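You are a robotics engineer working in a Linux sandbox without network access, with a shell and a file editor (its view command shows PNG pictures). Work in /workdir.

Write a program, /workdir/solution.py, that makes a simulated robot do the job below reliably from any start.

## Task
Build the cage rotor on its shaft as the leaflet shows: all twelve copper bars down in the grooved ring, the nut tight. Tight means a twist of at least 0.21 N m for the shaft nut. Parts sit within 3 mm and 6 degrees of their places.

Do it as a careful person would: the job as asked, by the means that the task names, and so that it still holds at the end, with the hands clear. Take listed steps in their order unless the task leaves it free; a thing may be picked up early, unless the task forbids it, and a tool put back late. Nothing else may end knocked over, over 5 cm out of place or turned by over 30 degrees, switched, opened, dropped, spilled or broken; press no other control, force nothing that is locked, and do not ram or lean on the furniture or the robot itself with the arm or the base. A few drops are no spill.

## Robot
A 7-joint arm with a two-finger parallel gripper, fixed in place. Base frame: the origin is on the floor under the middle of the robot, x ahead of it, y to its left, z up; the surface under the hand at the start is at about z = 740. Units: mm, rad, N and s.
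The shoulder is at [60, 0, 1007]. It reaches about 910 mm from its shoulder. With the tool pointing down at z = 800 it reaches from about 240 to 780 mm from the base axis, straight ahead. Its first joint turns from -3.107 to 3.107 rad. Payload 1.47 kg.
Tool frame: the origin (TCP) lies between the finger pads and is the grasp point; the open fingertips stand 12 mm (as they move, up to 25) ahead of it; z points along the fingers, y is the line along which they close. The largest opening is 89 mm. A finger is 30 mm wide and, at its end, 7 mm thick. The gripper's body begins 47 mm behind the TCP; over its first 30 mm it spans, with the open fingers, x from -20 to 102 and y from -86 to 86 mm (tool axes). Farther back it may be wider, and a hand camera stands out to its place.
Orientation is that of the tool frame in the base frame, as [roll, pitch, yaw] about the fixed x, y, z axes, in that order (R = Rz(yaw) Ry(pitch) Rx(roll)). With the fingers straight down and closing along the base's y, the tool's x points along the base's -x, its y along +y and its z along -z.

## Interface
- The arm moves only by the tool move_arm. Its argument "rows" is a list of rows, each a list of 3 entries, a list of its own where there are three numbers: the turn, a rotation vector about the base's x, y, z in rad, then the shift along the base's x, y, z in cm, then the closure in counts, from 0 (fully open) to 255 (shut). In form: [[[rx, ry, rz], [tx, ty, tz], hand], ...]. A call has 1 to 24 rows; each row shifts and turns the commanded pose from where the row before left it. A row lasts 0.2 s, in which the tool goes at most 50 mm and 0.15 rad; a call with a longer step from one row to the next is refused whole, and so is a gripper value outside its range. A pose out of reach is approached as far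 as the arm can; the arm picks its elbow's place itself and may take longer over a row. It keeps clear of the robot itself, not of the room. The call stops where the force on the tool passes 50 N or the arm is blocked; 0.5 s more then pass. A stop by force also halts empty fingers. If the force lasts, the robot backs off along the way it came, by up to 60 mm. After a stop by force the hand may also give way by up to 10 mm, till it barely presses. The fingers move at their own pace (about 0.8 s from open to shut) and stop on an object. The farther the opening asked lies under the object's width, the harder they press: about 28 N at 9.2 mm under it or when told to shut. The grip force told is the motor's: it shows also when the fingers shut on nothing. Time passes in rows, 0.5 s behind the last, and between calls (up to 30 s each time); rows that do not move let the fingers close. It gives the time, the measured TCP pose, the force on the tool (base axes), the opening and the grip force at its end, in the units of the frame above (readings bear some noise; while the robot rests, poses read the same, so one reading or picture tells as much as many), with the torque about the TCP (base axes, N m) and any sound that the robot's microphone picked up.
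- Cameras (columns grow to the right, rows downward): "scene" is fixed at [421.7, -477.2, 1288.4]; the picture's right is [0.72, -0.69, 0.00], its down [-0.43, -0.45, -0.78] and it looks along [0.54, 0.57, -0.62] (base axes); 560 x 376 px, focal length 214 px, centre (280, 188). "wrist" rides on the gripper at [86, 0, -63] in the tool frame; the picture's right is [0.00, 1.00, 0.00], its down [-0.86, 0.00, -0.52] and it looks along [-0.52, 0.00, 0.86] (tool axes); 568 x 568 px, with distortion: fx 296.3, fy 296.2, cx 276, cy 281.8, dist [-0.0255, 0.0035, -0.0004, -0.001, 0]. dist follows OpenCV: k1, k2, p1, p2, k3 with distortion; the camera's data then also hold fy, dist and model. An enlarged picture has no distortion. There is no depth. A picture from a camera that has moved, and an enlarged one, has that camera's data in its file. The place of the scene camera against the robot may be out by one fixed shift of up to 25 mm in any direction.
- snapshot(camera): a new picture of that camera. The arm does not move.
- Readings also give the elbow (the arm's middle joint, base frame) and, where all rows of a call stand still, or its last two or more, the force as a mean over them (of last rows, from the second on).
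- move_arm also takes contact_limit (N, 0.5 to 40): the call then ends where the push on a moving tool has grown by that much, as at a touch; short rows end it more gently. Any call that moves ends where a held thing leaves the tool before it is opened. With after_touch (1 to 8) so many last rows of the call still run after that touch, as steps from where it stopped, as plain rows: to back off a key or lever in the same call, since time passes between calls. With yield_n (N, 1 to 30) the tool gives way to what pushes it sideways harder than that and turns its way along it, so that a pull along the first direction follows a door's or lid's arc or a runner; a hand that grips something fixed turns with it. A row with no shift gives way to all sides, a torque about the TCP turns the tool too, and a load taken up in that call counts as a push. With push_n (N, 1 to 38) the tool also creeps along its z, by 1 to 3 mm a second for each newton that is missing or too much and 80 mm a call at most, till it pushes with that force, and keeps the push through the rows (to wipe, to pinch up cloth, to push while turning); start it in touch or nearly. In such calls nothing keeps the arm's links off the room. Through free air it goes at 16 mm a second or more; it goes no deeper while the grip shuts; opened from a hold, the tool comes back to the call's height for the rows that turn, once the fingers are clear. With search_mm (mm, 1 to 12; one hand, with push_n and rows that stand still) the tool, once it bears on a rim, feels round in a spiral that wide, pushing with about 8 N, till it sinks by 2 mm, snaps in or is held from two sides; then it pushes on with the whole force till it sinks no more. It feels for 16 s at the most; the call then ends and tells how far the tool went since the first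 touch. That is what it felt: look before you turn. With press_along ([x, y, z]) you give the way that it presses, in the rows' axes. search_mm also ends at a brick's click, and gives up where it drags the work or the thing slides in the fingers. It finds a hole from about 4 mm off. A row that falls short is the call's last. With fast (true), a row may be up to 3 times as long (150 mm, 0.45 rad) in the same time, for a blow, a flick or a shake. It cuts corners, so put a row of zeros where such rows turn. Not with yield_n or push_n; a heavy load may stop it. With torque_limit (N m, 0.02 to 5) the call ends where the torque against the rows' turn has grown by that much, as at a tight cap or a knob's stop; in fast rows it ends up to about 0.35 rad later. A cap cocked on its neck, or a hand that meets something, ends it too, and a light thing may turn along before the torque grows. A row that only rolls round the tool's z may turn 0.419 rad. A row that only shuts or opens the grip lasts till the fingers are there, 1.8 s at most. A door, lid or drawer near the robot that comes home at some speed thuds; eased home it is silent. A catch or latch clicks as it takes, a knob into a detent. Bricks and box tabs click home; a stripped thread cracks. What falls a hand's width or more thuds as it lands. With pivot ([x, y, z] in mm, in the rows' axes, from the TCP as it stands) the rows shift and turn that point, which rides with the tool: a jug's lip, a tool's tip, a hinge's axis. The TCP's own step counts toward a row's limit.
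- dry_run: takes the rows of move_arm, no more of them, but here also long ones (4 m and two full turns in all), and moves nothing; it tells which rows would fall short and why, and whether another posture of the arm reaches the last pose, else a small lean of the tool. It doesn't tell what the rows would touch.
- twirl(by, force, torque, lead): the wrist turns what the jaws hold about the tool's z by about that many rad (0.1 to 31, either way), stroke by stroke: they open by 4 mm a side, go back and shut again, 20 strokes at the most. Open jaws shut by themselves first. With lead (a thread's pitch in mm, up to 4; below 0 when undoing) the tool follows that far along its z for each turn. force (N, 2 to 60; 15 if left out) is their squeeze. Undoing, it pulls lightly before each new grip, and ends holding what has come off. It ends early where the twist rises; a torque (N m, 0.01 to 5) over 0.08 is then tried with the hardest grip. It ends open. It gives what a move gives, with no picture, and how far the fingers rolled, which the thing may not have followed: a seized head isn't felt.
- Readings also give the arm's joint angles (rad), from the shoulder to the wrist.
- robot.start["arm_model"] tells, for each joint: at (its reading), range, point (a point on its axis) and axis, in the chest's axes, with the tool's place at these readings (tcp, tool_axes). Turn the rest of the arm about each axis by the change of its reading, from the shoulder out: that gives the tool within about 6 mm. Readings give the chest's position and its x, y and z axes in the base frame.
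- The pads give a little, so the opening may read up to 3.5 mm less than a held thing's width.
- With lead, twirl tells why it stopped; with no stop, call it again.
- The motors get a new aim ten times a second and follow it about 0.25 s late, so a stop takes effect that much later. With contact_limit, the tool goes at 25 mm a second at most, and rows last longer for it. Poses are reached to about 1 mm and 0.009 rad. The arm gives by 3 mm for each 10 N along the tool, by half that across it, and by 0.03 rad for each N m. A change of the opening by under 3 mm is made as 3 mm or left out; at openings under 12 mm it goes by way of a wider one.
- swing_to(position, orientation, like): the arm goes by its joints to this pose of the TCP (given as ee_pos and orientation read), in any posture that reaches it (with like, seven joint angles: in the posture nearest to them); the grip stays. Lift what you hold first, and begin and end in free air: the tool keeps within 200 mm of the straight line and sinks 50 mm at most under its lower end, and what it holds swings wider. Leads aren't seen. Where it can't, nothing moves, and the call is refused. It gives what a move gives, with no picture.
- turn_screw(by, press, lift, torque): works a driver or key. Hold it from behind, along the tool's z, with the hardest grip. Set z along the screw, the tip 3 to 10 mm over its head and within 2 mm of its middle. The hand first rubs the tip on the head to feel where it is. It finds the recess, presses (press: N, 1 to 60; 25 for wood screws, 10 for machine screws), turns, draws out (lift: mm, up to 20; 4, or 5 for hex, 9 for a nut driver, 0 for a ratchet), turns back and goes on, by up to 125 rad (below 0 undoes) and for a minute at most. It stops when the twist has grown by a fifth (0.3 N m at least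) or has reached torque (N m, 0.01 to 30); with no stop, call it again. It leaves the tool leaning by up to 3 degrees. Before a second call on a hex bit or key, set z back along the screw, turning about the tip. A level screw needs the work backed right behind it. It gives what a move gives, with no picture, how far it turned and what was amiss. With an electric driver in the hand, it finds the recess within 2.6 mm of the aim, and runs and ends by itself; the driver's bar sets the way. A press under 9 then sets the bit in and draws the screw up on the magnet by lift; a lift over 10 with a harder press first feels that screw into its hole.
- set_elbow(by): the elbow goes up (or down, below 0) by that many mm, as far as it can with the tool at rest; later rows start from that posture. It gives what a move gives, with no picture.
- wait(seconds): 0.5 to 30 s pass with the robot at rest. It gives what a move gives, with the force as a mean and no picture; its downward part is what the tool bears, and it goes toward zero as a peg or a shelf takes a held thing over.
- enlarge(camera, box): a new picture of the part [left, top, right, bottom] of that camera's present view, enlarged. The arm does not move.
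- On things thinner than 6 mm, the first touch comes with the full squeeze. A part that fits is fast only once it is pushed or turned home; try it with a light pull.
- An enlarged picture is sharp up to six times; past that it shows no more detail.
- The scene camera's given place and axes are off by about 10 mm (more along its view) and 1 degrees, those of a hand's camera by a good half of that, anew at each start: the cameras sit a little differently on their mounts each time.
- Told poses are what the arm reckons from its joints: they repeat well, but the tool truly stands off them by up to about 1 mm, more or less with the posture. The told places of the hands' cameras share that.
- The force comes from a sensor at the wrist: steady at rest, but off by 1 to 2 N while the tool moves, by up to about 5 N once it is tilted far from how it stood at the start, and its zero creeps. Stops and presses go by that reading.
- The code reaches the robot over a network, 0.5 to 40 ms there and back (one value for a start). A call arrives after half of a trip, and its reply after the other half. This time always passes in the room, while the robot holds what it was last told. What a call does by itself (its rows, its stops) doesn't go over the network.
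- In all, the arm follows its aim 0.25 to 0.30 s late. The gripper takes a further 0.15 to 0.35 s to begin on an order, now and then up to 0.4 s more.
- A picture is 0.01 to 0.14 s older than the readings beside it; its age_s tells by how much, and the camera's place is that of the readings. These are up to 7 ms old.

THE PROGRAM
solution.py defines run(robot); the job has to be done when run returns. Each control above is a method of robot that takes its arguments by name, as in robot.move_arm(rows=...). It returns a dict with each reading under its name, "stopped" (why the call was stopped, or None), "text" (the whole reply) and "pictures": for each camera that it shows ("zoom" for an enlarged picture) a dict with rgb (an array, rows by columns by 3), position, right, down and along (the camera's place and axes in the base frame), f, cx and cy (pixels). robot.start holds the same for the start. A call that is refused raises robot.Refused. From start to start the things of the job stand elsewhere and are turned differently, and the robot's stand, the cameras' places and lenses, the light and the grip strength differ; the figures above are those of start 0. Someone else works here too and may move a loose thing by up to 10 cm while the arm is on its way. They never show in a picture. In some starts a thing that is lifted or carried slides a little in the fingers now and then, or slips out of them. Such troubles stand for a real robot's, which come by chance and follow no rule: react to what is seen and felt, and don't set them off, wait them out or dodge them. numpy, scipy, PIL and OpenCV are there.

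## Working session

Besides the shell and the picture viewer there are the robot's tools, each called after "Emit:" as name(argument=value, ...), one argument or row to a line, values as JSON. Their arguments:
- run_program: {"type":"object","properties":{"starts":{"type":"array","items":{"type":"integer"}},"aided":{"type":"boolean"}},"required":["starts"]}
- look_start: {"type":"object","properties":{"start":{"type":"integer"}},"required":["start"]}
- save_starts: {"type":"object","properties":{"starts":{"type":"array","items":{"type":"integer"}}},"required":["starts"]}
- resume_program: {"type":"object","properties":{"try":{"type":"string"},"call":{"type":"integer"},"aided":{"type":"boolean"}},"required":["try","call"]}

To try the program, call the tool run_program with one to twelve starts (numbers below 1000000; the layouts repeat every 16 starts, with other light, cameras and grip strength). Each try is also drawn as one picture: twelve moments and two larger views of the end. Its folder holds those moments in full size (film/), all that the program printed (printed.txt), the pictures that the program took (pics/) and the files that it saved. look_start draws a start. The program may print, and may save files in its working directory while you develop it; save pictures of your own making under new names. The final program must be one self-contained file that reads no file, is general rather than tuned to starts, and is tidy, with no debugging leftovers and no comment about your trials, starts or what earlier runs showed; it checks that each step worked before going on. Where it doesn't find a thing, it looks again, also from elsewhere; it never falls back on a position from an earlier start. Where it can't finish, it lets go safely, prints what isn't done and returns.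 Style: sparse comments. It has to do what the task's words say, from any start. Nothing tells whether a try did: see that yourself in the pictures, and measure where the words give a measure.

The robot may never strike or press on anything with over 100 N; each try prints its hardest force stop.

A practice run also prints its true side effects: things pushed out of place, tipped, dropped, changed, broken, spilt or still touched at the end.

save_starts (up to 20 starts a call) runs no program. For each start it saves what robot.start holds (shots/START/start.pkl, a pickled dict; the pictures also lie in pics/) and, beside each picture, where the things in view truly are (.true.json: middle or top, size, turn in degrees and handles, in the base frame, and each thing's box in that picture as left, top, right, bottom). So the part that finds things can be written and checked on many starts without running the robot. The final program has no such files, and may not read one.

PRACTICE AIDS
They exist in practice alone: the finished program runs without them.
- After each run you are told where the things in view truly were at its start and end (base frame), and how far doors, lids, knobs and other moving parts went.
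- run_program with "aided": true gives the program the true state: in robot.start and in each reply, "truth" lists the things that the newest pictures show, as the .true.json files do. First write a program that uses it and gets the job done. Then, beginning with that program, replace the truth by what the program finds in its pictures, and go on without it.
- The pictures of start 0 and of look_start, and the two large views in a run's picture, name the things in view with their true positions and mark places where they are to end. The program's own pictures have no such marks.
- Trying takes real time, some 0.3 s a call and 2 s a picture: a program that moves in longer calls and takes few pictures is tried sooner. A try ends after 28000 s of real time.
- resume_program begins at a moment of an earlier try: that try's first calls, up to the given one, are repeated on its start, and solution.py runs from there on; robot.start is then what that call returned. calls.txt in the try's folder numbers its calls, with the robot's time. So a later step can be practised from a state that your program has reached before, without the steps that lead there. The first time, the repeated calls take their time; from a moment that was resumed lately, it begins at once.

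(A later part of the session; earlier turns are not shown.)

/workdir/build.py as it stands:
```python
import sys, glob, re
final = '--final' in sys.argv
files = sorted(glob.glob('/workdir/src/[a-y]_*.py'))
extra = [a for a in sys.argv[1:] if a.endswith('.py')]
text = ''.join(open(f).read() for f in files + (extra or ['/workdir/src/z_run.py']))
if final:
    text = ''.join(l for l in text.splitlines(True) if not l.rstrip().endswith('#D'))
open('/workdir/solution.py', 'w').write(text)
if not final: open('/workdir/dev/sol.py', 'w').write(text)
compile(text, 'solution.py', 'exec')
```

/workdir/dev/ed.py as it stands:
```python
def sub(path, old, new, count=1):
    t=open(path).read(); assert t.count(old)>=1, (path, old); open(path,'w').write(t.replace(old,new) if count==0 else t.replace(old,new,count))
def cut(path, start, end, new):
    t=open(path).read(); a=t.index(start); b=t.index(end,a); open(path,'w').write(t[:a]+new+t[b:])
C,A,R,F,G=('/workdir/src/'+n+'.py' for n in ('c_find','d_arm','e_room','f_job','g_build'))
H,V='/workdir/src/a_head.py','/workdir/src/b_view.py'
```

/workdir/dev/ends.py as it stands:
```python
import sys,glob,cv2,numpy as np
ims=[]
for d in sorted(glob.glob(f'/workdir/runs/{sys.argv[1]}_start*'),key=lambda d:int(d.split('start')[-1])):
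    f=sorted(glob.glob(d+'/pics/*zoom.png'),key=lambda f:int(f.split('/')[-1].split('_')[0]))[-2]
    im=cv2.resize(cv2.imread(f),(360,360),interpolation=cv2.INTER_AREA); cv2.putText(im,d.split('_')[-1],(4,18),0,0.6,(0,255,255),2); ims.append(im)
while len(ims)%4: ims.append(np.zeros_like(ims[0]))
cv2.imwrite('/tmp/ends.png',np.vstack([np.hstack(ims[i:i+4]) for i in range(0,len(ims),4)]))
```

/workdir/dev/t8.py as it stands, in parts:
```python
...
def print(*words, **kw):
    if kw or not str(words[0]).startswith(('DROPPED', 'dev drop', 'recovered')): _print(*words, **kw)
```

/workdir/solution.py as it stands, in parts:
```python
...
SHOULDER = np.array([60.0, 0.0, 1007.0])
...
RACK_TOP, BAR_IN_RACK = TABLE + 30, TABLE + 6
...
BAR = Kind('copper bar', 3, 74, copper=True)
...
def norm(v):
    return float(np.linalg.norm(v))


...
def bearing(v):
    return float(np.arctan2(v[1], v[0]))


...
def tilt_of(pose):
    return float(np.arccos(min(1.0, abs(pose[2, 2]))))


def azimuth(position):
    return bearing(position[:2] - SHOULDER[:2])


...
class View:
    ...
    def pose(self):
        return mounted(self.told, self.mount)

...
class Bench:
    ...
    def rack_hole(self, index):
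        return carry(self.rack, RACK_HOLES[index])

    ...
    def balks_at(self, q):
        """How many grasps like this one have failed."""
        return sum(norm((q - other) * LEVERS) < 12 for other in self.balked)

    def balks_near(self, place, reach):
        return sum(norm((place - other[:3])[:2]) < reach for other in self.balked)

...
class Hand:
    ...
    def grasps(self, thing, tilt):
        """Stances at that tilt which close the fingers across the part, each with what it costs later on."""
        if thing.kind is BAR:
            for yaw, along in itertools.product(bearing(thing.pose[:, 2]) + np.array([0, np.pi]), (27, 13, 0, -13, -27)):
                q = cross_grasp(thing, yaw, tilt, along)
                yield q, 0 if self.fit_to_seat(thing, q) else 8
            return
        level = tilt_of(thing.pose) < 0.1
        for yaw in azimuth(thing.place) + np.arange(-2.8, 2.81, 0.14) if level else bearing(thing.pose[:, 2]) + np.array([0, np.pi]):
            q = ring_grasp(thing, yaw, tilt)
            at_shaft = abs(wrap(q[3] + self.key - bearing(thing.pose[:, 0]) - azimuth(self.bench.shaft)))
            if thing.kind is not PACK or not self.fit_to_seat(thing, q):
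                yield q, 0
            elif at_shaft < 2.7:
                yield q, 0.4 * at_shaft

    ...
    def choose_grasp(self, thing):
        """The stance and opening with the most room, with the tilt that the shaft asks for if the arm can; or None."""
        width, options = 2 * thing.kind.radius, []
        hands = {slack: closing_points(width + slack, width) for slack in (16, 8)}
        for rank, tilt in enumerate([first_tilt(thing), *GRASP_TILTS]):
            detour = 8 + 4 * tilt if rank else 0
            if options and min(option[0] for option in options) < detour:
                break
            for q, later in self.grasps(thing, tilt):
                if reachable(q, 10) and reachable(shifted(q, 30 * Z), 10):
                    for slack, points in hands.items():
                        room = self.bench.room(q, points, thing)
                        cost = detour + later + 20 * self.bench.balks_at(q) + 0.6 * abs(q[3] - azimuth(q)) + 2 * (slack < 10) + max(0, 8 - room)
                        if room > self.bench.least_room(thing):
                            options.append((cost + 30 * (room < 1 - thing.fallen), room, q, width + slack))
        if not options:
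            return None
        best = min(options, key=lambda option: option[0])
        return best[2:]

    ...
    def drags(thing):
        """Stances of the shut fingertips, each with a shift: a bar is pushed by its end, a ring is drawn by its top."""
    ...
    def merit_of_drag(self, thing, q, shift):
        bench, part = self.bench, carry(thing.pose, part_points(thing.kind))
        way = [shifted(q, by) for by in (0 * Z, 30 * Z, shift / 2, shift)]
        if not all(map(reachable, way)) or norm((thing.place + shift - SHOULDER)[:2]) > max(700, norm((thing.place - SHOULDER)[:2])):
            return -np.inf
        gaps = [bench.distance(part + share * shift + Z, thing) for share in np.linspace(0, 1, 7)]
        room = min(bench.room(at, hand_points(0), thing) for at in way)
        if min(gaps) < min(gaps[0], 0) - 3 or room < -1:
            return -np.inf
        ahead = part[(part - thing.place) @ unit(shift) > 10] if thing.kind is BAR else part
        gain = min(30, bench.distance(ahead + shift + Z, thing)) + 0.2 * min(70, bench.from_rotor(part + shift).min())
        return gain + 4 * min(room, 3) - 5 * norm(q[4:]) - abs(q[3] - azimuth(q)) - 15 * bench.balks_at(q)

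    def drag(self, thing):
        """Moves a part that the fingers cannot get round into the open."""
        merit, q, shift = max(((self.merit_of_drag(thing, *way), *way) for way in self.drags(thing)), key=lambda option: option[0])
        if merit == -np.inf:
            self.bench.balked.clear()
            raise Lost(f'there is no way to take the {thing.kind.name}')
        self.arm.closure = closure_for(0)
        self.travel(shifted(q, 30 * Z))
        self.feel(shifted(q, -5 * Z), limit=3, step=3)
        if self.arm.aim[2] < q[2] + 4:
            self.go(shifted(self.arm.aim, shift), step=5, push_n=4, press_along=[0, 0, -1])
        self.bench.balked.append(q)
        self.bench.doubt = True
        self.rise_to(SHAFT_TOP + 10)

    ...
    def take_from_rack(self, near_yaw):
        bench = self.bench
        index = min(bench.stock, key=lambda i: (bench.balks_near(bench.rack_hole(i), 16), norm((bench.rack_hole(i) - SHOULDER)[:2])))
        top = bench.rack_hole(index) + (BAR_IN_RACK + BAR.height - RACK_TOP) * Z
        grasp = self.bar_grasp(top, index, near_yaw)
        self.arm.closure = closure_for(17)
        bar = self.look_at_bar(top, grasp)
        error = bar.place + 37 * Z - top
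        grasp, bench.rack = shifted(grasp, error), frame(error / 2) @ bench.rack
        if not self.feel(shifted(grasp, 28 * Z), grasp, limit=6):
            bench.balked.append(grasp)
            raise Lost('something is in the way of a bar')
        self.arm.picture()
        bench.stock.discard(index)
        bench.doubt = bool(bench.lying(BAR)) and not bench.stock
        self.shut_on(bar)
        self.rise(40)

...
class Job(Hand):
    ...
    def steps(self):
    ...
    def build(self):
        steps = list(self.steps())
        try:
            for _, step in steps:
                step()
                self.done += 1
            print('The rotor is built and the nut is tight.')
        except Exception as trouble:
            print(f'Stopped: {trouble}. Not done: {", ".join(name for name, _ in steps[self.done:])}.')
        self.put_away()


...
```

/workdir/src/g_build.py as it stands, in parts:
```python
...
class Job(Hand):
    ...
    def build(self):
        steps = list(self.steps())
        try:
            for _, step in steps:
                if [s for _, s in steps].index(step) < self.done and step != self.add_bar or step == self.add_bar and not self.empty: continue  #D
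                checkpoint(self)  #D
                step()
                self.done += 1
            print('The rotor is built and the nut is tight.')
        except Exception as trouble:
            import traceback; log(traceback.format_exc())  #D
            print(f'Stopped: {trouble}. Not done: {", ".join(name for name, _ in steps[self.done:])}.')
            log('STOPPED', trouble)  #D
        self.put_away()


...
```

```bash
cd /workdir && python3 - <<'E'
import sys; sys.path.insert(0,'dev')
from ed import *
sub(G,"""                if [s for _, s in steps].index(step) < self.done and step != self.add_bar or step == self.add_bar and not self.empty: continue  #D
""","""                if skip > 0: skip -= 1; continue  #D
""")
sub(G,"""        steps = list(self.steps())
        try:""","""        steps = list(self.steps())
        skip = self.done  #D
        try:""")
sub(F,"""        level = tilt_of(thing.pose) < 0.1
        for yaw in azimuth(thing.place) + np.arange(-2.8, 2.81, 0.14) if level else bearing(thing.pose[:, 2]) + np.array([0, np.pi]):
""","""        around, across = azimuth(thing.place) + np.arange(-2.8, 2.81, 0.14), bearing(thing.pose[:, 2]) + np.array([0, np.pi])
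        for yaw in around if tilt_of(thing.pose) < 0.1 else across:
""")
sub(F,"""                    for slack, points in hands.items():
                        room = self.bench.room(q, points, thing)
                        cost = detour + later + 20 * self.bench.balks_at(q) + 0.6 * abs(q[3] - azimuth(q)) + 2 * (slack < 10) + max(0, 8 - room)
""","""                    effort = detour + later + 20 * self.bench.balks_at(q) + 0.6 * abs(q[3] - azimuth(q))
                    for slack, points in hands.items():
                        room = self.bench.room(q, points, thing)
                        cost = effort + 2 * (slack < 10) + max(0, 8 - room)
""")
sub(F,"""        if not all(map(reachable, way)) or norm((thing.place + shift - SHOULDER)[:2]) > max(700, norm((thing.place - SHOULDER)[:2])):
""","""        offset = (thing.place - SHOULDER)[:2]
        if not all(map(reachable, way)) or norm(offset + shift[:2]) > max(700, norm(offset)):
""")
sub(F,"""        merit, q, shift = max(((self.merit_of_drag(thing, *way), *way) for way in self.drags(thing)), key=lambda option: option[0])
""","""        options = [(self.merit_of_drag(thing, *way), *way) for way in self.drags(thing)]
        merit, q, shift = max(options, key=lambda option: option[0])
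""")
sub(F,"""        index = min(bench.stock, key=lambda i: (bench.balks_near(bench.rack_hole(i), 16), norm((bench.rack_hole(i) - SHOULDER)[:2])))
        top = bench.rack_hole(index) + (BAR_IN_RACK + BAR.height - RACK_TOP) * Z
""","""        holes = {i: bench.rack_hole(i) for i in bench.stock}
        index = min(holes, key=lambda i: (bench.balks_near(holes[i], 16), norm((holes[i] - SHOULDER)[:2])))
        top = holes[index] + (BAR_IN_RACK + BAR.height - RACK_TOP) * Z
""")
E
python3 build.py && python3 build.py --final && cp solution.py dev/final_1.py && md5sum solution.py
```

```text
16b294a606f8c2e907ec7c9332413fb9  solution.py
```

Emit:
run_program(
  starts=[56,57,58,59,60,61,62,63,64,65,66,67],
)

```text
start 56: the program ran to its end; ended at 846 s after 421 calls; force stops 0; side effects: none; picture: runs/027_start56/film.png
truly, at the start (base frame, mm): grooved end ring middle [536.0, -86.0, 745.0], turned -70.0 degrees; lamination pack middle [374.0, 118.0, 747.0], turned -41.0 degrees; lamination pack middle [517.0, 245.0, 747.0], turned -91.0 degrees; lamination pack middle [673.0, 33.0, 747.0], turned -104.0 degrees; lamination pack middle [455.0, 16.0, 747.0], turned -153.0 degrees; copper bar middle [484.0, -358.0, 783.0], turned -64.0 degrees; copper bar middle [499.0, -387.0, 783.0], turned -64.0 degrees; copper bar middle [513.0, -416.0, 783.0], turned -64.0 degrees; copper bar middle [527.0, -445.0, 783.0], turned -64.0 degrees; copper bar middle [541.0, -473.0, 783.0], turned -64.0 degrees; copper bar middle [556.0, -502.0, 783.0], turned -64.0 degrees; copper bar middle [524.0, -339.0, 783.0], turned -64.0 degrees; copper bar middle [538.0, -368.0, 783.0], turned -64.0 degrees; copper bar middle [552.0, -396.0, 783.0], turned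 -64.0 degrees; copper bar middle [567.0, -425.0, 783.0], turned -64.0 degrees; copper bar middle [581.0, -454.0, 783.0], turned -64.0 degrees
truly, at the end (base frame, mm): grooved end ring middle [525.0, -180.0, 789.0], turned -9.0 degrees; lamination pack middle [525.0, -180.0, 801.0], turned -90.0 degrees; lamination pack middle [525.0, -180.0, 829.0], turned -91.0 degrees; lamination pack middle [525.0, -180.0, 843.0], turned -91.0 degrees; lamination pack middle [525.0, -180.0, 815.0], turned -91.0 degrees; copper bar middle [503.0, -180.0, 825.0], turned -57.0 degrees; copper bar middle [514.0, -200.0, 825.0], turned -36.0 degrees; copper bar middle [536.0, -200.0, 825.0], turned -72.0 degrees; copper bar middle [547.0, -180.0, 825.0], turned -82.0 degrees; copper bar middle [514.0, -160.0, 825.0], turned -49.0 degrees; copper bar middle [505.0, -192.0, 825.0], turned -71.0 degrees; copper bar middle [525.0, -202.0, 825.0], turned -76.0 degrees; copper bar middle [544.0, -191.0, 825.0], turned -43.0 degrees; copper bar middle [544.0, -169.0, 825.0], turned -76.0 degrees; copper bar middle [505.0, -169.0, 825.0], turned 50.0 degrees; drilled end ring middle [525.0, -180.0, 855.0], turned -31.0 degrees
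The rotor is built and the nut is tight.

start 57: the program ran to its end; ended at 755 s after 405 calls; force stops 0; side effects: none; picture: runs/027_start57/film.png
truly, at the start (base frame, mm): grooved end ring middle [485.0, 180.0, 745.0], turned 156.0 degrees; lamination pack middle [611.0, 20.0, 747.0], turned -63.0 degrees; lamination pack middle [314.0, 42.0, 747.0], turned -135.0 degrees; lamination pack middle [346.0, -81.0, 747.0], turned 110.0 degrees; lamination pack middle [627.0, 112.0, 747.0], turned -9.0 degrees; copper bar middle [556.0, -169.0, 783.0], turned -120.0 degrees; copper bar middle [540.0, -196.0, 783.0], turned -120.0 degrees; copper bar middle [524.0, -224.0, 783.0], turned -120.0 degrees; copper bar middle [508.0, -252.0, 783.0], turned -120.0 degrees; copper bar middle [492.0, -280.0, 783.0], turned -120.0 degrees; copper bar middle [476.0, -307.0, 783.0], turned -120.0 degrees; copper bar middle [594.0, -191.0, 783.0], turned -120.0 degrees; copper bar middle [578.0, -218.0, 783.0], turned -120.0 degrees; copper bar middle [562.0, -246.0, 783.0], turned -120.0 degrees; copper bar middle [546.0, -274.0, 783.0], turned -120.0 degrees; copper bar middle [530.0, -302.0, 783.0], turned -120.0 degrees
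truly, at the end (base frame, mm): grooved end ring middle [525.0, -80.0, 789.0], turned 124.0 degrees; lamination pack middle [525.0, -80.0, 829.0], turned -90.0 degrees; lamination pack middle [525.0, -80.0, 801.0], turned -91.0 degrees; lamination pack middle [525.0, -80.0, 815.0], turned -91.0 degrees; lamination pack middle [525.0, -80.0, 843.0], turned -90.0 degrees; copper bar middle [544.0, -91.0, 825.0], turned -122.0 degrees; copper bar middle [536.0, -100.0, 825.0], turned -116.0 degrees; copper bar middle [514.0, -100.0, 825.0], turned -131.0 degrees; copper bar middle [502.0, -80.0, 825.0], turned -73.0 degrees; copper bar middle [505.0, -92.0, 825.0], turned -136.0 degrees; copper bar middle [525.0, -103.0, 825.0], turned -122.0 degrees; copper bar middle [506.0, -69.0, 825.0], turned -64.0 degrees; copper bar middle [514.0, -60.0, 825.0], turned -141.0 degrees; copper bar middle [536.0, -61.0, 825.0], turned -130.0 degrees; copper bar middle [547.0, -80.0, 825.0], turned -119.0 degrees; copper bar middle [545.0, -69.0, 825.0], turned -117.0 degrees
The rotor is built and the nut is tight.

start 58: the program ran to its end; ended at 726 s after 403 calls; force stops 0; side effects: none; picture: runs/027_start58/film.png
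truly, at the start (base frame, mm): grooved end ring middle [488.0, -142.0, 745.0], turned -26.0 degrees; lamination pack middle [712.0, 196.0, 747.0], turned 133.0 degrees; lamination pack middle [377.0, -67.0, 747.0], turned -114.0 degrees; lamination pack middle [484.0, 14.0, 747.0], turned -8.0 degrees; lamination pack middle [633.0, 38.0, 747.0], turned -118.0 degrees; copper bar middle [510.0, -343.0, 783.0], turned -70.0 degrees; copper bar middle [551.0, -328.0, 783.0], turned -70.0 degrees; copper bar middle [562.0, -358.0, 783.0], turned -70.0 degrees; drilled end ring middle [690.0, -149.0, 745.0], turned -4.0 degrees; spacer collar middle [416.0, -138.0, 748.0], turned -64.0 degrees; shaft nut middle [397.0, -486.0, 746.0], turned -117.0 degrees
truly, at the end (base frame, mm): grooved end ring middle [575.0, -181.0, 789.0], turned -35.0 degrees; lamination pack middle [575.0, -180.0, 843.0], turned -90.0 degrees; lamination pack middle [575.0, -180.0, 801.0], turned -90.0 degrees; lamination pack middle [575.0, -180.0, 815.0], turned -90.0 degrees; lamination pack middle [575.0, -180.0, 829.0], turned -90.0 degrees; copper bar middle [553.0, -180.0, 825.0], turned -79.0 degrees; copper bar middle [564.0, -200.0, 825.0], turned -71.0 degrees; copper bar middle [587.0, -200.0, 825.0], turned -71.0 degrees; copper bar middle [597.0, -180.0, 825.0], turned -76.0 degrees; copper bar middle [586.0, -161.0, 825.0], turned -64.0 degrees; copper bar middle [564.0, -161.0, 825.0], turned -68.0 degrees; copper bar middle [556.0, -192.0, 825.0], turned -71.0 degrees; copper bar middle [575.0, -203.0, 825.0], turned -81.0 degrees; copper bar middle [594.0, -191.0, 825.0], turned -43.0 degrees; copper bar middle [595.0, -169.0, 825.0], turned -73.0 degrees; copper bar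 middle [575.0, -158.0, 825.0], turned -79.0 degrees
The rotor is built and the nut is tight.

start 59: the program ran to its end; ended at 778 s after 417 calls; force stops 0; side effects: none; picture: runs/027_start59/film.png
truly, at the start (base frame, mm): grooved end ring middle [357.0, -131.0, 745.0], turned -83.0 degrees; lamination pack middle [425.0, 39.0, 747.0], turned -145.0 degrees; lamination pack middle [535.0, 192.0, 747.0], turned -135.0 degrees; lamination pack middle [575.0, -55.0, 747.0], turned -14.0 degrees; lamination pack middle [350.0, 133.0, 747.0], turned -178.0 degrees; copper bar middle [518.0, -366.0, 783.0], turned -55.0 degrees; copper bar middle [536.0, -392.0, 783.0], turned -55.0 degrees; copper bar middle [555.0, -418.0, 783.0], turned -55.0 degrees; copper bar middle [573.0, -445.0, 783.0], turned -55.0 degrees; copper bar middle [592.0, -471.0, 783.0], turned -55.0 degrees; copper bar middle [611.0, -497.0, 783.0], turned -55.0 degrees; copper bar middle [554.0, -341.0, 783.0], turned -55.0 degrees; copper bar middle [572.0, -367.0, 783.0], turned -55.0 degrees; copper bar middle [591.0, -393.0, 783.0], turned -55.0 degrees; copper bar middle [609.0, -419.0, 783.0], turned -55.0 degrees; copper bar middle [628.0, -445.0, 783.0], turned -55.0 degrees
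truly, at the end (base frame, mm): grooved end ring middle [525.0, -181.0, 789.0], turned -32.0 degrees; lamination pack middle [525.0, -180.0, 815.0], turned -90.0 degrees; lamination pack middle [525.0, -180.0, 829.0], turned -91.0 degrees; lamination pack middle [525.0, -180.0, 843.0], turned -91.0 degrees; lamination pack middle [525.0, -180.0, 801.0], turned -90.0 degrees; copper bar middle [502.0, -180.0, 825.0], turned -57.0 degrees; copper bar middle [514.0, -199.0, 825.0], turned -41.0 degrees; copper bar middle [536.0, -200.0, 825.0], turned -49.0 degrees; copper bar middle [547.0, -180.0, 825.0], turned -79.0 degrees; copper bar middle [506.0, -191.0, 825.0], turned -49.0 degrees; copper bar middle [525.0, -203.0, 825.0], turned -72.0 degrees; copper bar middle [544.0, -191.0, 825.0], turned -39.0 degrees; copper bar middle [545.0, -169.0, 825.0], turned -49.0 degrees; copper bar middle [506.0, -169.0, 825.0], turned 70.0 degrees; drilled end ring middle [525.0, -180.0, 855.0], turned -61.0 degrees; spacer collar middle [525.0, -180.0, 858.0], turned 173.0 degrees
The rotor is built and the nut is tight.

start 60: the program ran to its end; ended at 727 s after 411 calls; force stops 0; side effects: none; picture: runs/027_start60/film.png
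truly, at the start (base frame, mm): grooved end ring middle [428.0, -211.0, 745.0], turned 159.0 degrees; lamination pack middle [673.0, -229.0, 747.0], turned -101.0 degrees; lamination pack middle [435.0, 52.0, 747.0], turned 148.0 degrees; lamination pack middle [523.0, -11.0, 747.0], turned 4.0 degrees; lamination pack middle [634.0, 206.0, 747.0], turned 91.0 degrees; copper bar middle [541.0, -321.0, 783.0], turned -104.0 degrees; copper bar middle [533.0, -352.0, 783.0], turned -104.0 degrees; copper bar middle [526.0, -383.0, 783.0], turned -104.0 degrees; copper bar middle [518.0, -414.0, 783.0], turned -104.0 degrees; copper bar middle [511.0, -445.0, 783.0], turned -104.0 degrees; copper bar middle [503.0, -476.0, 783.0], turned -104.0 degrees; copper bar middle [584.0, -331.0, 783.0], turned -104.0 degrees; copper bar middle [576.0, -362.0, 783.0], turned -104.0 degrees; copper bar middle [569.0, -393.0, 783.0], turned -104.0 degrees; copper bar middle [561.0, -425.0, 783.0], turned -104.0 degrees; copper bar middle [553.0, -456.0, 783.0], turned -104.0 degrees
truly, at the end (base frame, mm): grooved end ring middle [575.0, -180.0, 789.0], turned 170.0 degrees; lamination pack middle [575.0, -180.0, 843.0], turned -90.0 degrees; lamination pack middle [575.0, -180.0, 801.0], turned -90.0 degrees; lamination pack middle [575.0, -180.0, 815.0], turned -90.0 degrees; lamination pack middle [575.0, -180.0, 829.0], turned -90.0 degrees; copper bar middle [555.0, -191.0, 825.0], turned -66.0 degrees; copper bar middle [564.0, -199.0, 825.0], turned -107.0 degrees; copper bar middle [575.0, -203.0, 825.0], turned -99.0 degrees; copper bar middle [598.0, -180.0, 825.0], turned -101.0 degrees; copper bar middle [586.0, -161.0, 825.0], turned -112.0 degrees; copper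 bar middle [586.0, -199.0, 825.0], turned -74.0 degrees; copper bar middle [594.0, -191.0, 825.0], turned -108.0 degrees; copper bar middle [594.0, -169.0, 825.0], turned -126.0 degrees; copper bar middle [575.0, -157.0, 825.0], turned -99.0 degrees; copper bar middle [564.0, -160.0, 825.0], turned -94.0 degrees; drilled end ring middle [575.0, -180.0, 855.0], turned 59.0 degrees
The rotor is built and the nut is tight.

start 61: the program ran to its end; ended at 873 s after 433 calls; force stops 0; side effects: none; picture: runs/027_start61/film.png
truly, at the start (base frame, mm): grooved end ring middle [407.0, 194.0, 745.0], turned 150.0 degrees; lamination pack middle [701.0, 42.0, 747.0], turned 179.0 degrees; lamination pack middle [588.0, 207.0, 747.0], turned 49.0 degrees; lamination pack middle [577.0, 39.0, 747.0], turned -15.0 degrees; lamination pack middle [407.0, 105.0, 747.0], turned -81.0 degrees; copper bar middle [543.0, -227.0, 783.0], turned -82.0 degrees; copper bar middle [547.0, -259.0, 783.0], turned -82.0 degrees; copper bar middle [552.0, -291.0, 783.0], turned -82.0 degrees; copper bar middle [556.0, -322.0, 783.0], turned -82.0 degrees; copper bar middle [561.0, -354.0, 783.0], turned -82.0 degrees; copper bar middle [566.0, -386.0, 783.0], turned -82.0 degrees; copper bar middle [586.0, -221.0, 783.0], turned -82.0 degrees; copper bar middle [591.0, -253.0, 783.0], turned -82.0 degrees; copper bar middle [595.0, -284.0, 783.0], turned -82.0 degrees; copper bar middle [600.0, -316.0, 783.0], turned -82.0 degrees; copper bar middle [605.0, -348.0, 783.0], turned -82.0 degrees
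truly, at the end (base frame, mm): grooved end ring middle [525.0, -81.0, 789.0], turned 112.0 degrees; lamination pack middle [525.0, -80.0, 843.0], turned -90.0 degrees; lamination pack middle [525.0, -80.0, 815.0], turned -90.0 degrees; lamination pack middle [525.0, -80.0, 829.0], turned -90.0 degrees; lamination pack middle [525.0, -80.0, 801.0], turned -91.0 degrees; copper bar middle [505.0, -91.0, 825.0], turned -102.0 degrees; copper bar middle [525.0, -103.0, 825.0], turned -80.0 degrees; copper bar middle [544.0, -91.0, 825.0], turned -107.0 degrees; copper bar middle [544.0, -69.0, 825.0], turned -94.0 degrees; copper bar middle [525.0, -58.0, 825.0], turned -80.0 degrees; copper bar middle [514.0, -100.0, 825.0], turned -108.0 degrees; copper bar middle [536.0, -99.0, 825.0], turned -66.0 degrees; copper bar middle [547.0, -80.0, 825.0], turned -81.0 degrees; copper bar middle [536.0, -60.0, 825.0], turned -88.0 degrees; copper bar middle [513.0, -61.0, 825.0], turned -97.0 degrees; drilled end ring middle [525.0, -80.0, 855.0], turned 30.0 degrees
The rotor is built and the nut is tight.

start 62: the program ran to its end; ended at 843 s after 430 calls; force stops 0; side effects: none; picture: runs/027_start62/film.png
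truly, at the start (base frame, mm): grooved end ring middle [331.0, -185.0, 745.0], turned -133.0 degrees; lamination pack middle [430.0, -145.0, 747.0], turned -32.0 degrees; lamination pack middle [773.0, 141.0, 747.0], turned 154.0 degrees; lamination pack middle [446.0, 48.0, 747.0], turned 165.0 degrees; lamination pack middle [619.0, -172.0, 747.0], turned 68.0 degrees; copper bar middle [488.0, -285.0, 783.0], turned -88.0 degrees; copper bar middle [489.0, -317.0, 783.0], turned -88.0 degrees; copper bar middle [490.0, -349.0, 783.0], turned -88.0 degrees; copper bar middle [491.0, -381.0, 783.0], turned -88.0 degrees; copper bar middle [493.0, -413.0, 783.0], turned -88.0 degrees; copper bar middle [494.0, -445.0, 783.0], turned -88.0 degrees; copper bar middle [532.0, -284.0, 783.0], turned -88.0 degrees; copper bar middle [533.0, -316.0, 783.0], turned -88.0 degrees; copper bar middle [534.0, -348.0, 783.0], turned -88.0 degrees; copper bar middle [535.0, -380.0, 783.0], turned -88.0 degrees; copper bar middle [537.0, -412.0, 783.0], turned -88.0 degrees
truly, at the end (base frame, mm): grooved end ring middle [525.0, -180.0, 789.0], turned -75.0 degrees; lamination pack middle [525.0, -180.0, 815.0], turned -91.0 degrees; lamination pack middle [525.0, -180.0, 843.0], turned -91.0 degrees; lamination pack middle [525.0, -180.0, 801.0], turned -91.0 degrees; lamination pack middle [525.0, -180.0, 829.0], turned -91.0 degrees; copper bar middle [505.0, -192.0, 825.0], turned -68.0 degrees; copper bar middle [525.0, -203.0, 825.0], turned -76.0 degrees; copper bar middle [544.0, -191.0, 825.0], turned -113.0 degrees; copper bar middle [544.0, -169.0, 825.0], turned -93.0 degrees; copper bar middle [525.0, -158.0, 825.0], turned -73.0 degrees; copper bar middle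 [514.0, -200.0, 825.0], turned -107.0 degrees; copper bar middle [536.0, -199.0, 825.0], turned -70.0 degrees; copper bar middle [548.0, -180.0, 825.0], turned -76.0 degrees; copper bar middle [536.0, -161.0, 825.0], turned -88.0 degrees; copper bar middle [514.0, -160.0, 825.0], turned -87.0 degrees; drilled end ring middle [525.0, -180.0, 855.0], turned 29.0 degrees
The rotor is built and the nut is tight.

start 63: the program ran to its end; ended at 867 s after 497 calls; force stops 0; side effects: none; picture: runs/027_start63/film.png
truly, at the start (base frame, mm): grooved end ring middle [581.0, -73.0, 745.0], turned -134.0 degrees; lamination pack middle [441.0, 137.0, 747.0], turned -122.0 degrees; lamination pack middle [630.0, 146.0, 747.0], turned 112.0 degrees; lamination pack middle [676.0, -68.0, 747.0], turned 16.0 degrees; lamination pack middle [824.0, -16.0, 747.0], turned -150.0 degrees; copper bar middle [463.0, -298.0, 783.0], turned -56.0 degrees; copper bar middle [480.0, -325.0, 783.0], turned -56.0 degrees; copper bar middle [498.0, -351.0, 783.0], turned -56.0 degrees; copper bar middle [516.0, -378.0, 783.0], turned -56.0 degrees; copper bar middle [534.0, -405.0, 783.0], turned -56.0 degrees; copper bar middle [551.0, -431.0, 783.0], turned -56.0 degrees; copper bar middle [499.0, -274.0, 783.0], turned -56.0 degrees; copper bar middle [517.0, -300.0, 783.0], turned -56.0 degrees; copper bar middle [535.0, -327.0, 783.0], turned -56.0 degrees; copper bar middle [553.0, -354.0, 783.0], turned -56.0 degrees; copper bar middle [570.0, -380.0, 783.0], turned -56.0 degrees
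truly, at the end (base frame, mm): grooved end ring middle [625.0, -230.0, 789.0], turned -148.0 degrees; lamination pack middle [625.0, -230.0, 801.0], turned -91.0 degrees; lamination pack middle [625.0, -230.0, 815.0], turned -91.0 degrees; lamination pack middle [625.0, -230.0, 829.0], turned -91.0 degrees; lamination pack middle [625.0, -230.0, 843.0], turned -91.0 degrees; copper bar middle [614.0, -249.0, 825.0], turned -49.0 degrees; copper bar middle [636.0, -249.0, 825.0], turned -51.0 degrees; copper bar middle [647.0, -230.0, 825.0], turned -78.0 degrees; copper bar middle [637.0, -210.0, 825.0], turned -46.0 degrees; copper bar middle [614.0, -211.0, 825.0], turned -48.0 degrees; copper bar middle [625.0, -253.0, 825.0], turned -65.0 degrees; copper bar middle [645.0, -242.0, 825.0], turned -42.0 degrees; copper bar middle [645.0, -219.0, 825.0], turned -49.0 degrees; copper bar middle [626.0, -207.0, 825.0], turned -58.0 degrees; copper bar middle [606.0, -219.0, 825.0], turned -44.0 degrees; drilled end ring middle [625.0, -230.0, 855.0], turned -2.0 degrees
the lamination pack has left the hand; looking again
the lamination pack is not where it was; looking again
The rotor is built and the nut is tight.

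start 64: the program ran to its end; ended at 1072 s after 558 calls; force stops 0; side effects: none; picture: runs/027_start64/film.png
truly, at the start (base frame, mm): grooved end ring middle [659.0, 48.0, 745.0], turned -156.0 degrees; lamination pack middle [847.0, 275.0, 747.0], turned -41.0 degrees; lamination pack middle [567.0, 151.0, 747.0], turned -30.0 degrees; lamination pack middle [698.0, 235.0, 747.0], turned -113.0 degrees; lamination pack middle [837.0, -74.0, 747.0], turned 176.0 degrees; copper bar middle [603.0, -218.0, 783.0], turned -82.0 degrees; copper bar middle [608.0, -249.0, 783.0], turned -82.0 degrees; copper bar middle [612.0, -281.0, 783.0], turned -82.0 degrees; copper bar middle [616.0, -313.0, 783.0], turned -82.0 degrees; copper bar middle [621.0, -345.0, 783.0], turned -82.0 degrees; copper bar middle [625.0, -376.0, 783.0], turned -82.0 degrees; copper bar middle [651.0, -244.0, 783.0], turned -82.0 degrees; copper bar middle [656.0, -275.0, 783.0], turned -82.0 degrees; copper bar middle [660.0, -307.0, 783.0], turned -82.0 degrees; copper bar middle [664.0, -339.0, 783.0], turned -82.0 degrees; copper bar middle [668.0, -370.0, 783.0], turned -82.0 degrees
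truly, at the end (base frame, mm): grooved end ring middle [675.0, -80.0, 789.0], turned -165.0 degrees; lamination pack middle [675.0, -80.0, 843.0], turned -91.0 degrees; lamination pack middle [675.0, -80.0, 801.0], turned -91.0 degrees; lamination pack middle [675.0, -80.0, 815.0], turned -91.0 degrees; lamination pack middle [675.0, -80.0, 829.0], turned -91.0 degrees; copper bar middle [656.0, -91.0, 825.0], turned -70.0 degrees; copper bar middle [664.0, -99.0, 825.0], turned -109.0 degrees; copper bar middle [686.0, -100.0, 825.0], turned -71.0 degrees; copper bar middle [695.0, -69.0, 825.0], turned -87.0 degrees; copper bar middle [675.0, -58.0, 825.0], turned -79.0 degrees; copper bar middle [675.0, -103.0, 825.0], turned -80.0 degrees; copper bar middle [695.0, -92.0, 825.0], turned -106.0 degrees; copper bar middle [697.0, -80.0, 825.0], turned -79.0 degrees; copper bar middle [686.0, -61.0, 825.0], turned -87.0 degrees; copper bar middle [664.0, -60.0, 825.0], turned 41.0 degrees; drilled end ring middle [675.0, -80.0, 855.0], turned 29.0 degrees
the lamination pack has left the hand; looking again
the lamination pack has left the hand; looking again
the copper bar has left the hand; looking again
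The rotor is built and the nut is tight.

start 65: the program ran to its end; ended at 842 s after 494 calls; force stops 0; side effects: none; picture: runs/027_start65/film.png
truly, at the start (base frame, mm): grooved end ring middle [720.0, -151.0, 745.0], turned -46.0 degrees; lamination pack middle [637.0, 152.0, 747.0], turned -76.0 degrees; lamination pack middle [639.0, -32.0, 747.0], turned 33.0 degrees; lamination pack middle [503.0, -26.0, 747.0], turned -84.0 degrees; lamination pack middle [729.0, 243.0, 747.0], turned 98.0 degrees; copper bar middle [597.0, -255.0, 783.0], turned -122.0 degrees; copper bar middle [580.0, -282.0, 783.0], turned -122.0 degrees; copper bar middle [563.0, -309.0, 783.0], turned -122.0 degrees; copper bar middle [546.0, -336.0, 783.0], turned -122.0 degrees; copper bar middle [528.0, -363.0, 783.0], turned -122.0 degrees; copper bar middle [511.0, -390.0, 783.0], turned -122.0 degrees; copper bar middle [634.0, -278.0, 783.0], turned -122.0 degrees; copper bar middle [617.0, -305.0, 783.0], turned -122.0 degrees; copper bar middle [600.0, -332.0, 783.0], turned -122.0 degrees; copper bar middle [583.0, -360.0, 783.0], turned -122.0 degrees; copper bar middle [566.0, -387.0, 783.0], turned -122.0 degrees
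truly, at the end (base frame, mm): grooved end ring middle [625.0, -131.0, 789.0], turned -83.0 degrees; lamination pack middle [625.0, -130.0, 829.0], turned -90.0 degrees; lamination pack middle [625.0, -130.0, 815.0], turned -90.0 degrees; lamination pack middle [625.0, -130.0, 801.0], turned -90.0 degrees; lamination pack middle [625.0, -130.0, 843.0], turned -90.0 degrees; copper bar middle [636.0, -149.0, 825.0], turned -113.0 degrees; copper bar middle [614.0, -150.0, 825.0], turned -131.0 degrees; copper bar middle [606.0, -141.0, 825.0], turned -143.0 degrees; copper bar middle [625.0, -153.0, 825.0], turned -105.0 degrees; copper bar middle [644.0, -141.0, 825.0], turned -131.0 degrees; copper bar middle [614.0, -110.0, 825.0], turned -118.0 degrees; copper bar middle [636.0, -110.0, 825.0], turned -105.0 degrees; copper bar middle [648.0, -131.0, 825.0], turned -127.0 degrees; copper bar middle [645.0, -119.0, 825.0], turned -118.0 degrees; copper bar middle [625.0, -108.0, 825.0], turned -126.0 degrees; drilled end ring middle [625.0, -130.0, 855.0], turned 150.0 degrees
the grooved ring has left the hand; looking again
the lamination pack has left the hand; looking again
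the lamination pack has left the hand; looking again
The rotor is built and the nut is tight.

start 66: the program ran to its end; ended at 761 s after 439 calls; force stops 0; side effects: none; picture: runs/027_start66/film.png
truly, at the start (base frame, mm): grooved end ring middle [746.0, 155.0, 745.0], turned 16.0 degrees; lamination pack middle [733.0, -69.0, 747.0], turned 97.0 degrees; lamination pack middle [547.0, 320.0, 747.0], turned 122.0 degrees; lamination pack middle [680.0, 36.0, 747.0], turned 13.0 degrees; lamination pack middle [800.0, 279.0, 747.0], turned -119.0 degrees; copper bar middle [590.0, -165.0, 783.0], turned -100.0 degrees; copper bar middle [584.0, -197.0, 783.0], turned -100.0 degrees; copper bar middle [578.0, -228.0, 783.0], turned -100.0 degrees; copper bar middle [572.0, -260.0, 783.0], turned -100.0 degrees; copper bar middle [567.0, -291.0, 783.0], turned -100.0 degrees; copper bar middle [561.0, -322.0, 783.0], turned -100.0 degrees; copper bar middle [633.0, -173.0, 783.0], turned -100.0 degrees; copper bar middle [627.0, -205.0, 783.0], turned -100.0 degrees; copper bar middle [621.0, -236.0, 783.0], turned -100.0 degrees; copper bar middle [616.0, -268.0, 783.0], turned -100.0 degrees; copper bar middle [610.0, -299.0, 783.0], turned -100.0 degrees
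truly, at the end (base frame, mm): grooved end ring middle [575.0, -80.0, 789.0], turned -3.0 degrees; lamination pack middle [575.0, -80.0, 829.0], turned -90.0 degrees; lamination pack middle [575.0, -80.0, 801.0], turned -90.0 degrees; lamination pack middle [575.0, -80.0, 815.0], turned -90.0 degrees; lamination pack middle [575.0, -80.0, 843.0], turned -90.0 degrees; copper bar middle [552.0, -81.0, 825.0], turned -151.0 degrees; copper bar middle [556.0, -91.0, 825.0], turned -69.0 degrees; copper bar middle [564.0, -100.0, 825.0], turned -110.0 degrees; copper bar middle [575.0, -103.0, 825.0], turned -103.0 degrees; copper bar middle [587.0, -100.0, 825.0], turned -72.0 degrees; copper bar middle [594.0, -92.0, 825.0], turned -99.0 degrees; copper bar middle [597.0, -80.0, 825.0], turned -102.0 degrees; copper bar middle [595.0, -69.0, 825.0], turned -93.0 degrees; copper bar middle [586.0, -61.0, 825.0], turned -112.0 degrees; copper bar middle [575.0, -58.0, 825.0], turned -102.0 degrees; drilled end ring middle [575.0, -80.0, 855.0], turned 120.0 degrees
the drilled ring has left the hand; looking again
The rotor is built and the nut is tight.

start 67: the program ran to its end; ended at 933 s after 451 calls; force stops 0; side effects: none; picture: runs/027_start67/film.png
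truly, at the start (base frame, mm): grooved end ring middle [598.0, 57.0, 745.0], turned 73.0 degrees; lamination pack middle [450.0, -25.0, 747.0], turned 101.0 degrees; lamination pack middle [821.0, 171.0, 747.0], turned 82.0 degrees; lamination pack middle [720.0, -48.0, 747.0], turned 45.0 degrees; lamination pack middle [692.0, 330.0, 747.0], turned -38.0 degrees; copper bar middle [573.0, -205.0, 783.0], turned -98.0 degrees; copper bar middle [569.0, -236.0, 783.0], turned -98.0 degrees; copper bar middle [564.0, -268.0, 783.0], turned -98.0 degrees; copper bar middle [560.0, -300.0, 783.0], turned -98.0 degrees; copper bar middle [556.0, -331.0, 783.0], turned -98.0 degrees; copper bar middle [552.0, -363.0, 783.0], turned -98.0 degrees; copper bar middle [616.0, -210.0, 783.0], turned -98.0 degrees; copper bar middle [612.0, -242.0, 783.0], turned -98.0 degrees; copper bar middle [608.0, -274.0, 783.0], turned -98.0 degrees; copper bar middle [604.0, -305.0, 783.0], turned -98.0 degrees; copper bar middle [600.0, -337.0, 783.0], turned -98.0 degrees
truly, at the end (base frame, mm): grooved end ring middle [575.0, -81.0, 789.0], turned 58.0 degrees; lamination pack middle [575.0, -80.0, 801.0], turned -91.0 degrees; lamination pack middle [575.0, -80.0, 843.0], turned -91.0 degrees; lamination pack middle [575.0, -80.0, 815.0], turned -91.0 degrees; lamination pack middle [575.0, -80.0, 829.0], turned -91.0 degrees; copper bar middle [553.0, -80.0, 825.0], turned -100.0 degrees; copper bar middle [555.0, -91.0, 825.0], turned -72.0 degrees; copper bar middle [563.0, -100.0, 825.0], turned -105.0 degrees; copper bar middle [575.0, -103.0, 825.0], turned -102.0 degrees; copper bar middle [594.0, -92.0, 825.0], turned -114.0 degrees; copper bar middle [594.0,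 -69.0, 825.0], turned -92.0 degrees; copper bar middle [586.0, -100.0, 825.0], turned -73.0 degrees; copper bar middle [597.0, -80.0, 825.0], turned -105.0 degrees; copper bar middle [586.0, -61.0, 825.0], turned -96.0 degrees; copper bar middle [564.0, -61.0, 825.0], turned -94.0 degrees; copper bar middle [556.0, -69.0, 825.0], turned -63.0 degrees
The rotor is built and the nut is tight.
```

```bash
cd /workdir; python3 dev/ends.py 027; tail -14 runs/027_start67/calls.txt | cut -c1-220; for d in runs/027_start*; do echo -n "${d##*_}: "; grep -i twirl $d/calls.txt | wc -l; done | tr '\n' ' '
```

```text
438 885.7 s twirl
439 886.6 s move_arm
440 887.6 s move_arm
441 890.9 s move_arm
442 891.0 s enlarge
443 893.6 s move_arm
444 893.6 s enlarge
445 894.6 s move_arm
446 912.6 s twirl
447 913.5 s move_arm
448 930.1 s twirl
449 931.3 s move_arm
450 932.3 s move_arm
451 933.2 s move_arm
start56: 7 start57: 5 start58: 5 start59: 5 start60: 5 start61: 6 start62: 7 start63: 5 start64: 7 start65: 5 start66: 5 start67: 10 
```

View /tmp/ends.png

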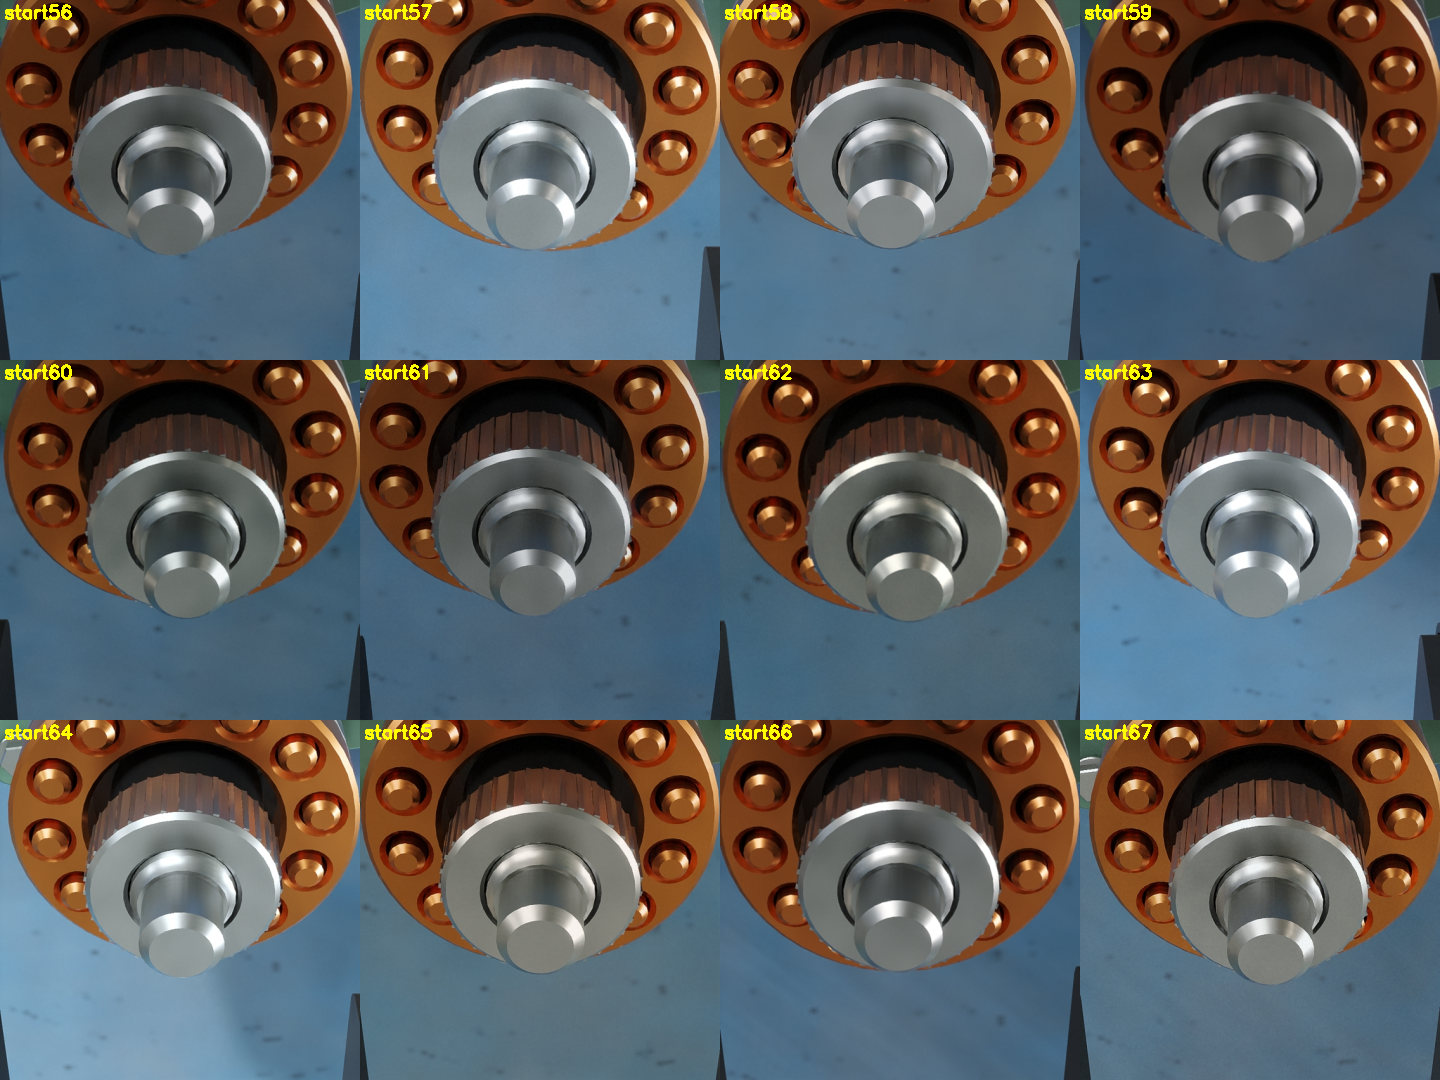

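```bash
cd /workdir && md5sum solution.py dev/final_1.py && python3 -c "import ast;ast.parse(open('solution.py').read());print('parses')" && wc -l solution.py && grep -nE "^(import|from) " solution.py; grep -nE "\bopen\(|truth|pickle|imread|imwrite|np\.load|np\.save" solution.py
```

```text
16b294a606f8c2e907ec7c9332413fb9  solution.py
16b294a606f8c2e907ec7c9332413fb9  dev/final_1.py
parses
1983 solution.py
6:import contextlib
7:import itertools
8:from dataclasses import dataclass
10:import cv2
11:import numpy as np
12:from scipy.spatial import ConvexHull
13:from scipy.spatial.transform import Rotation
```

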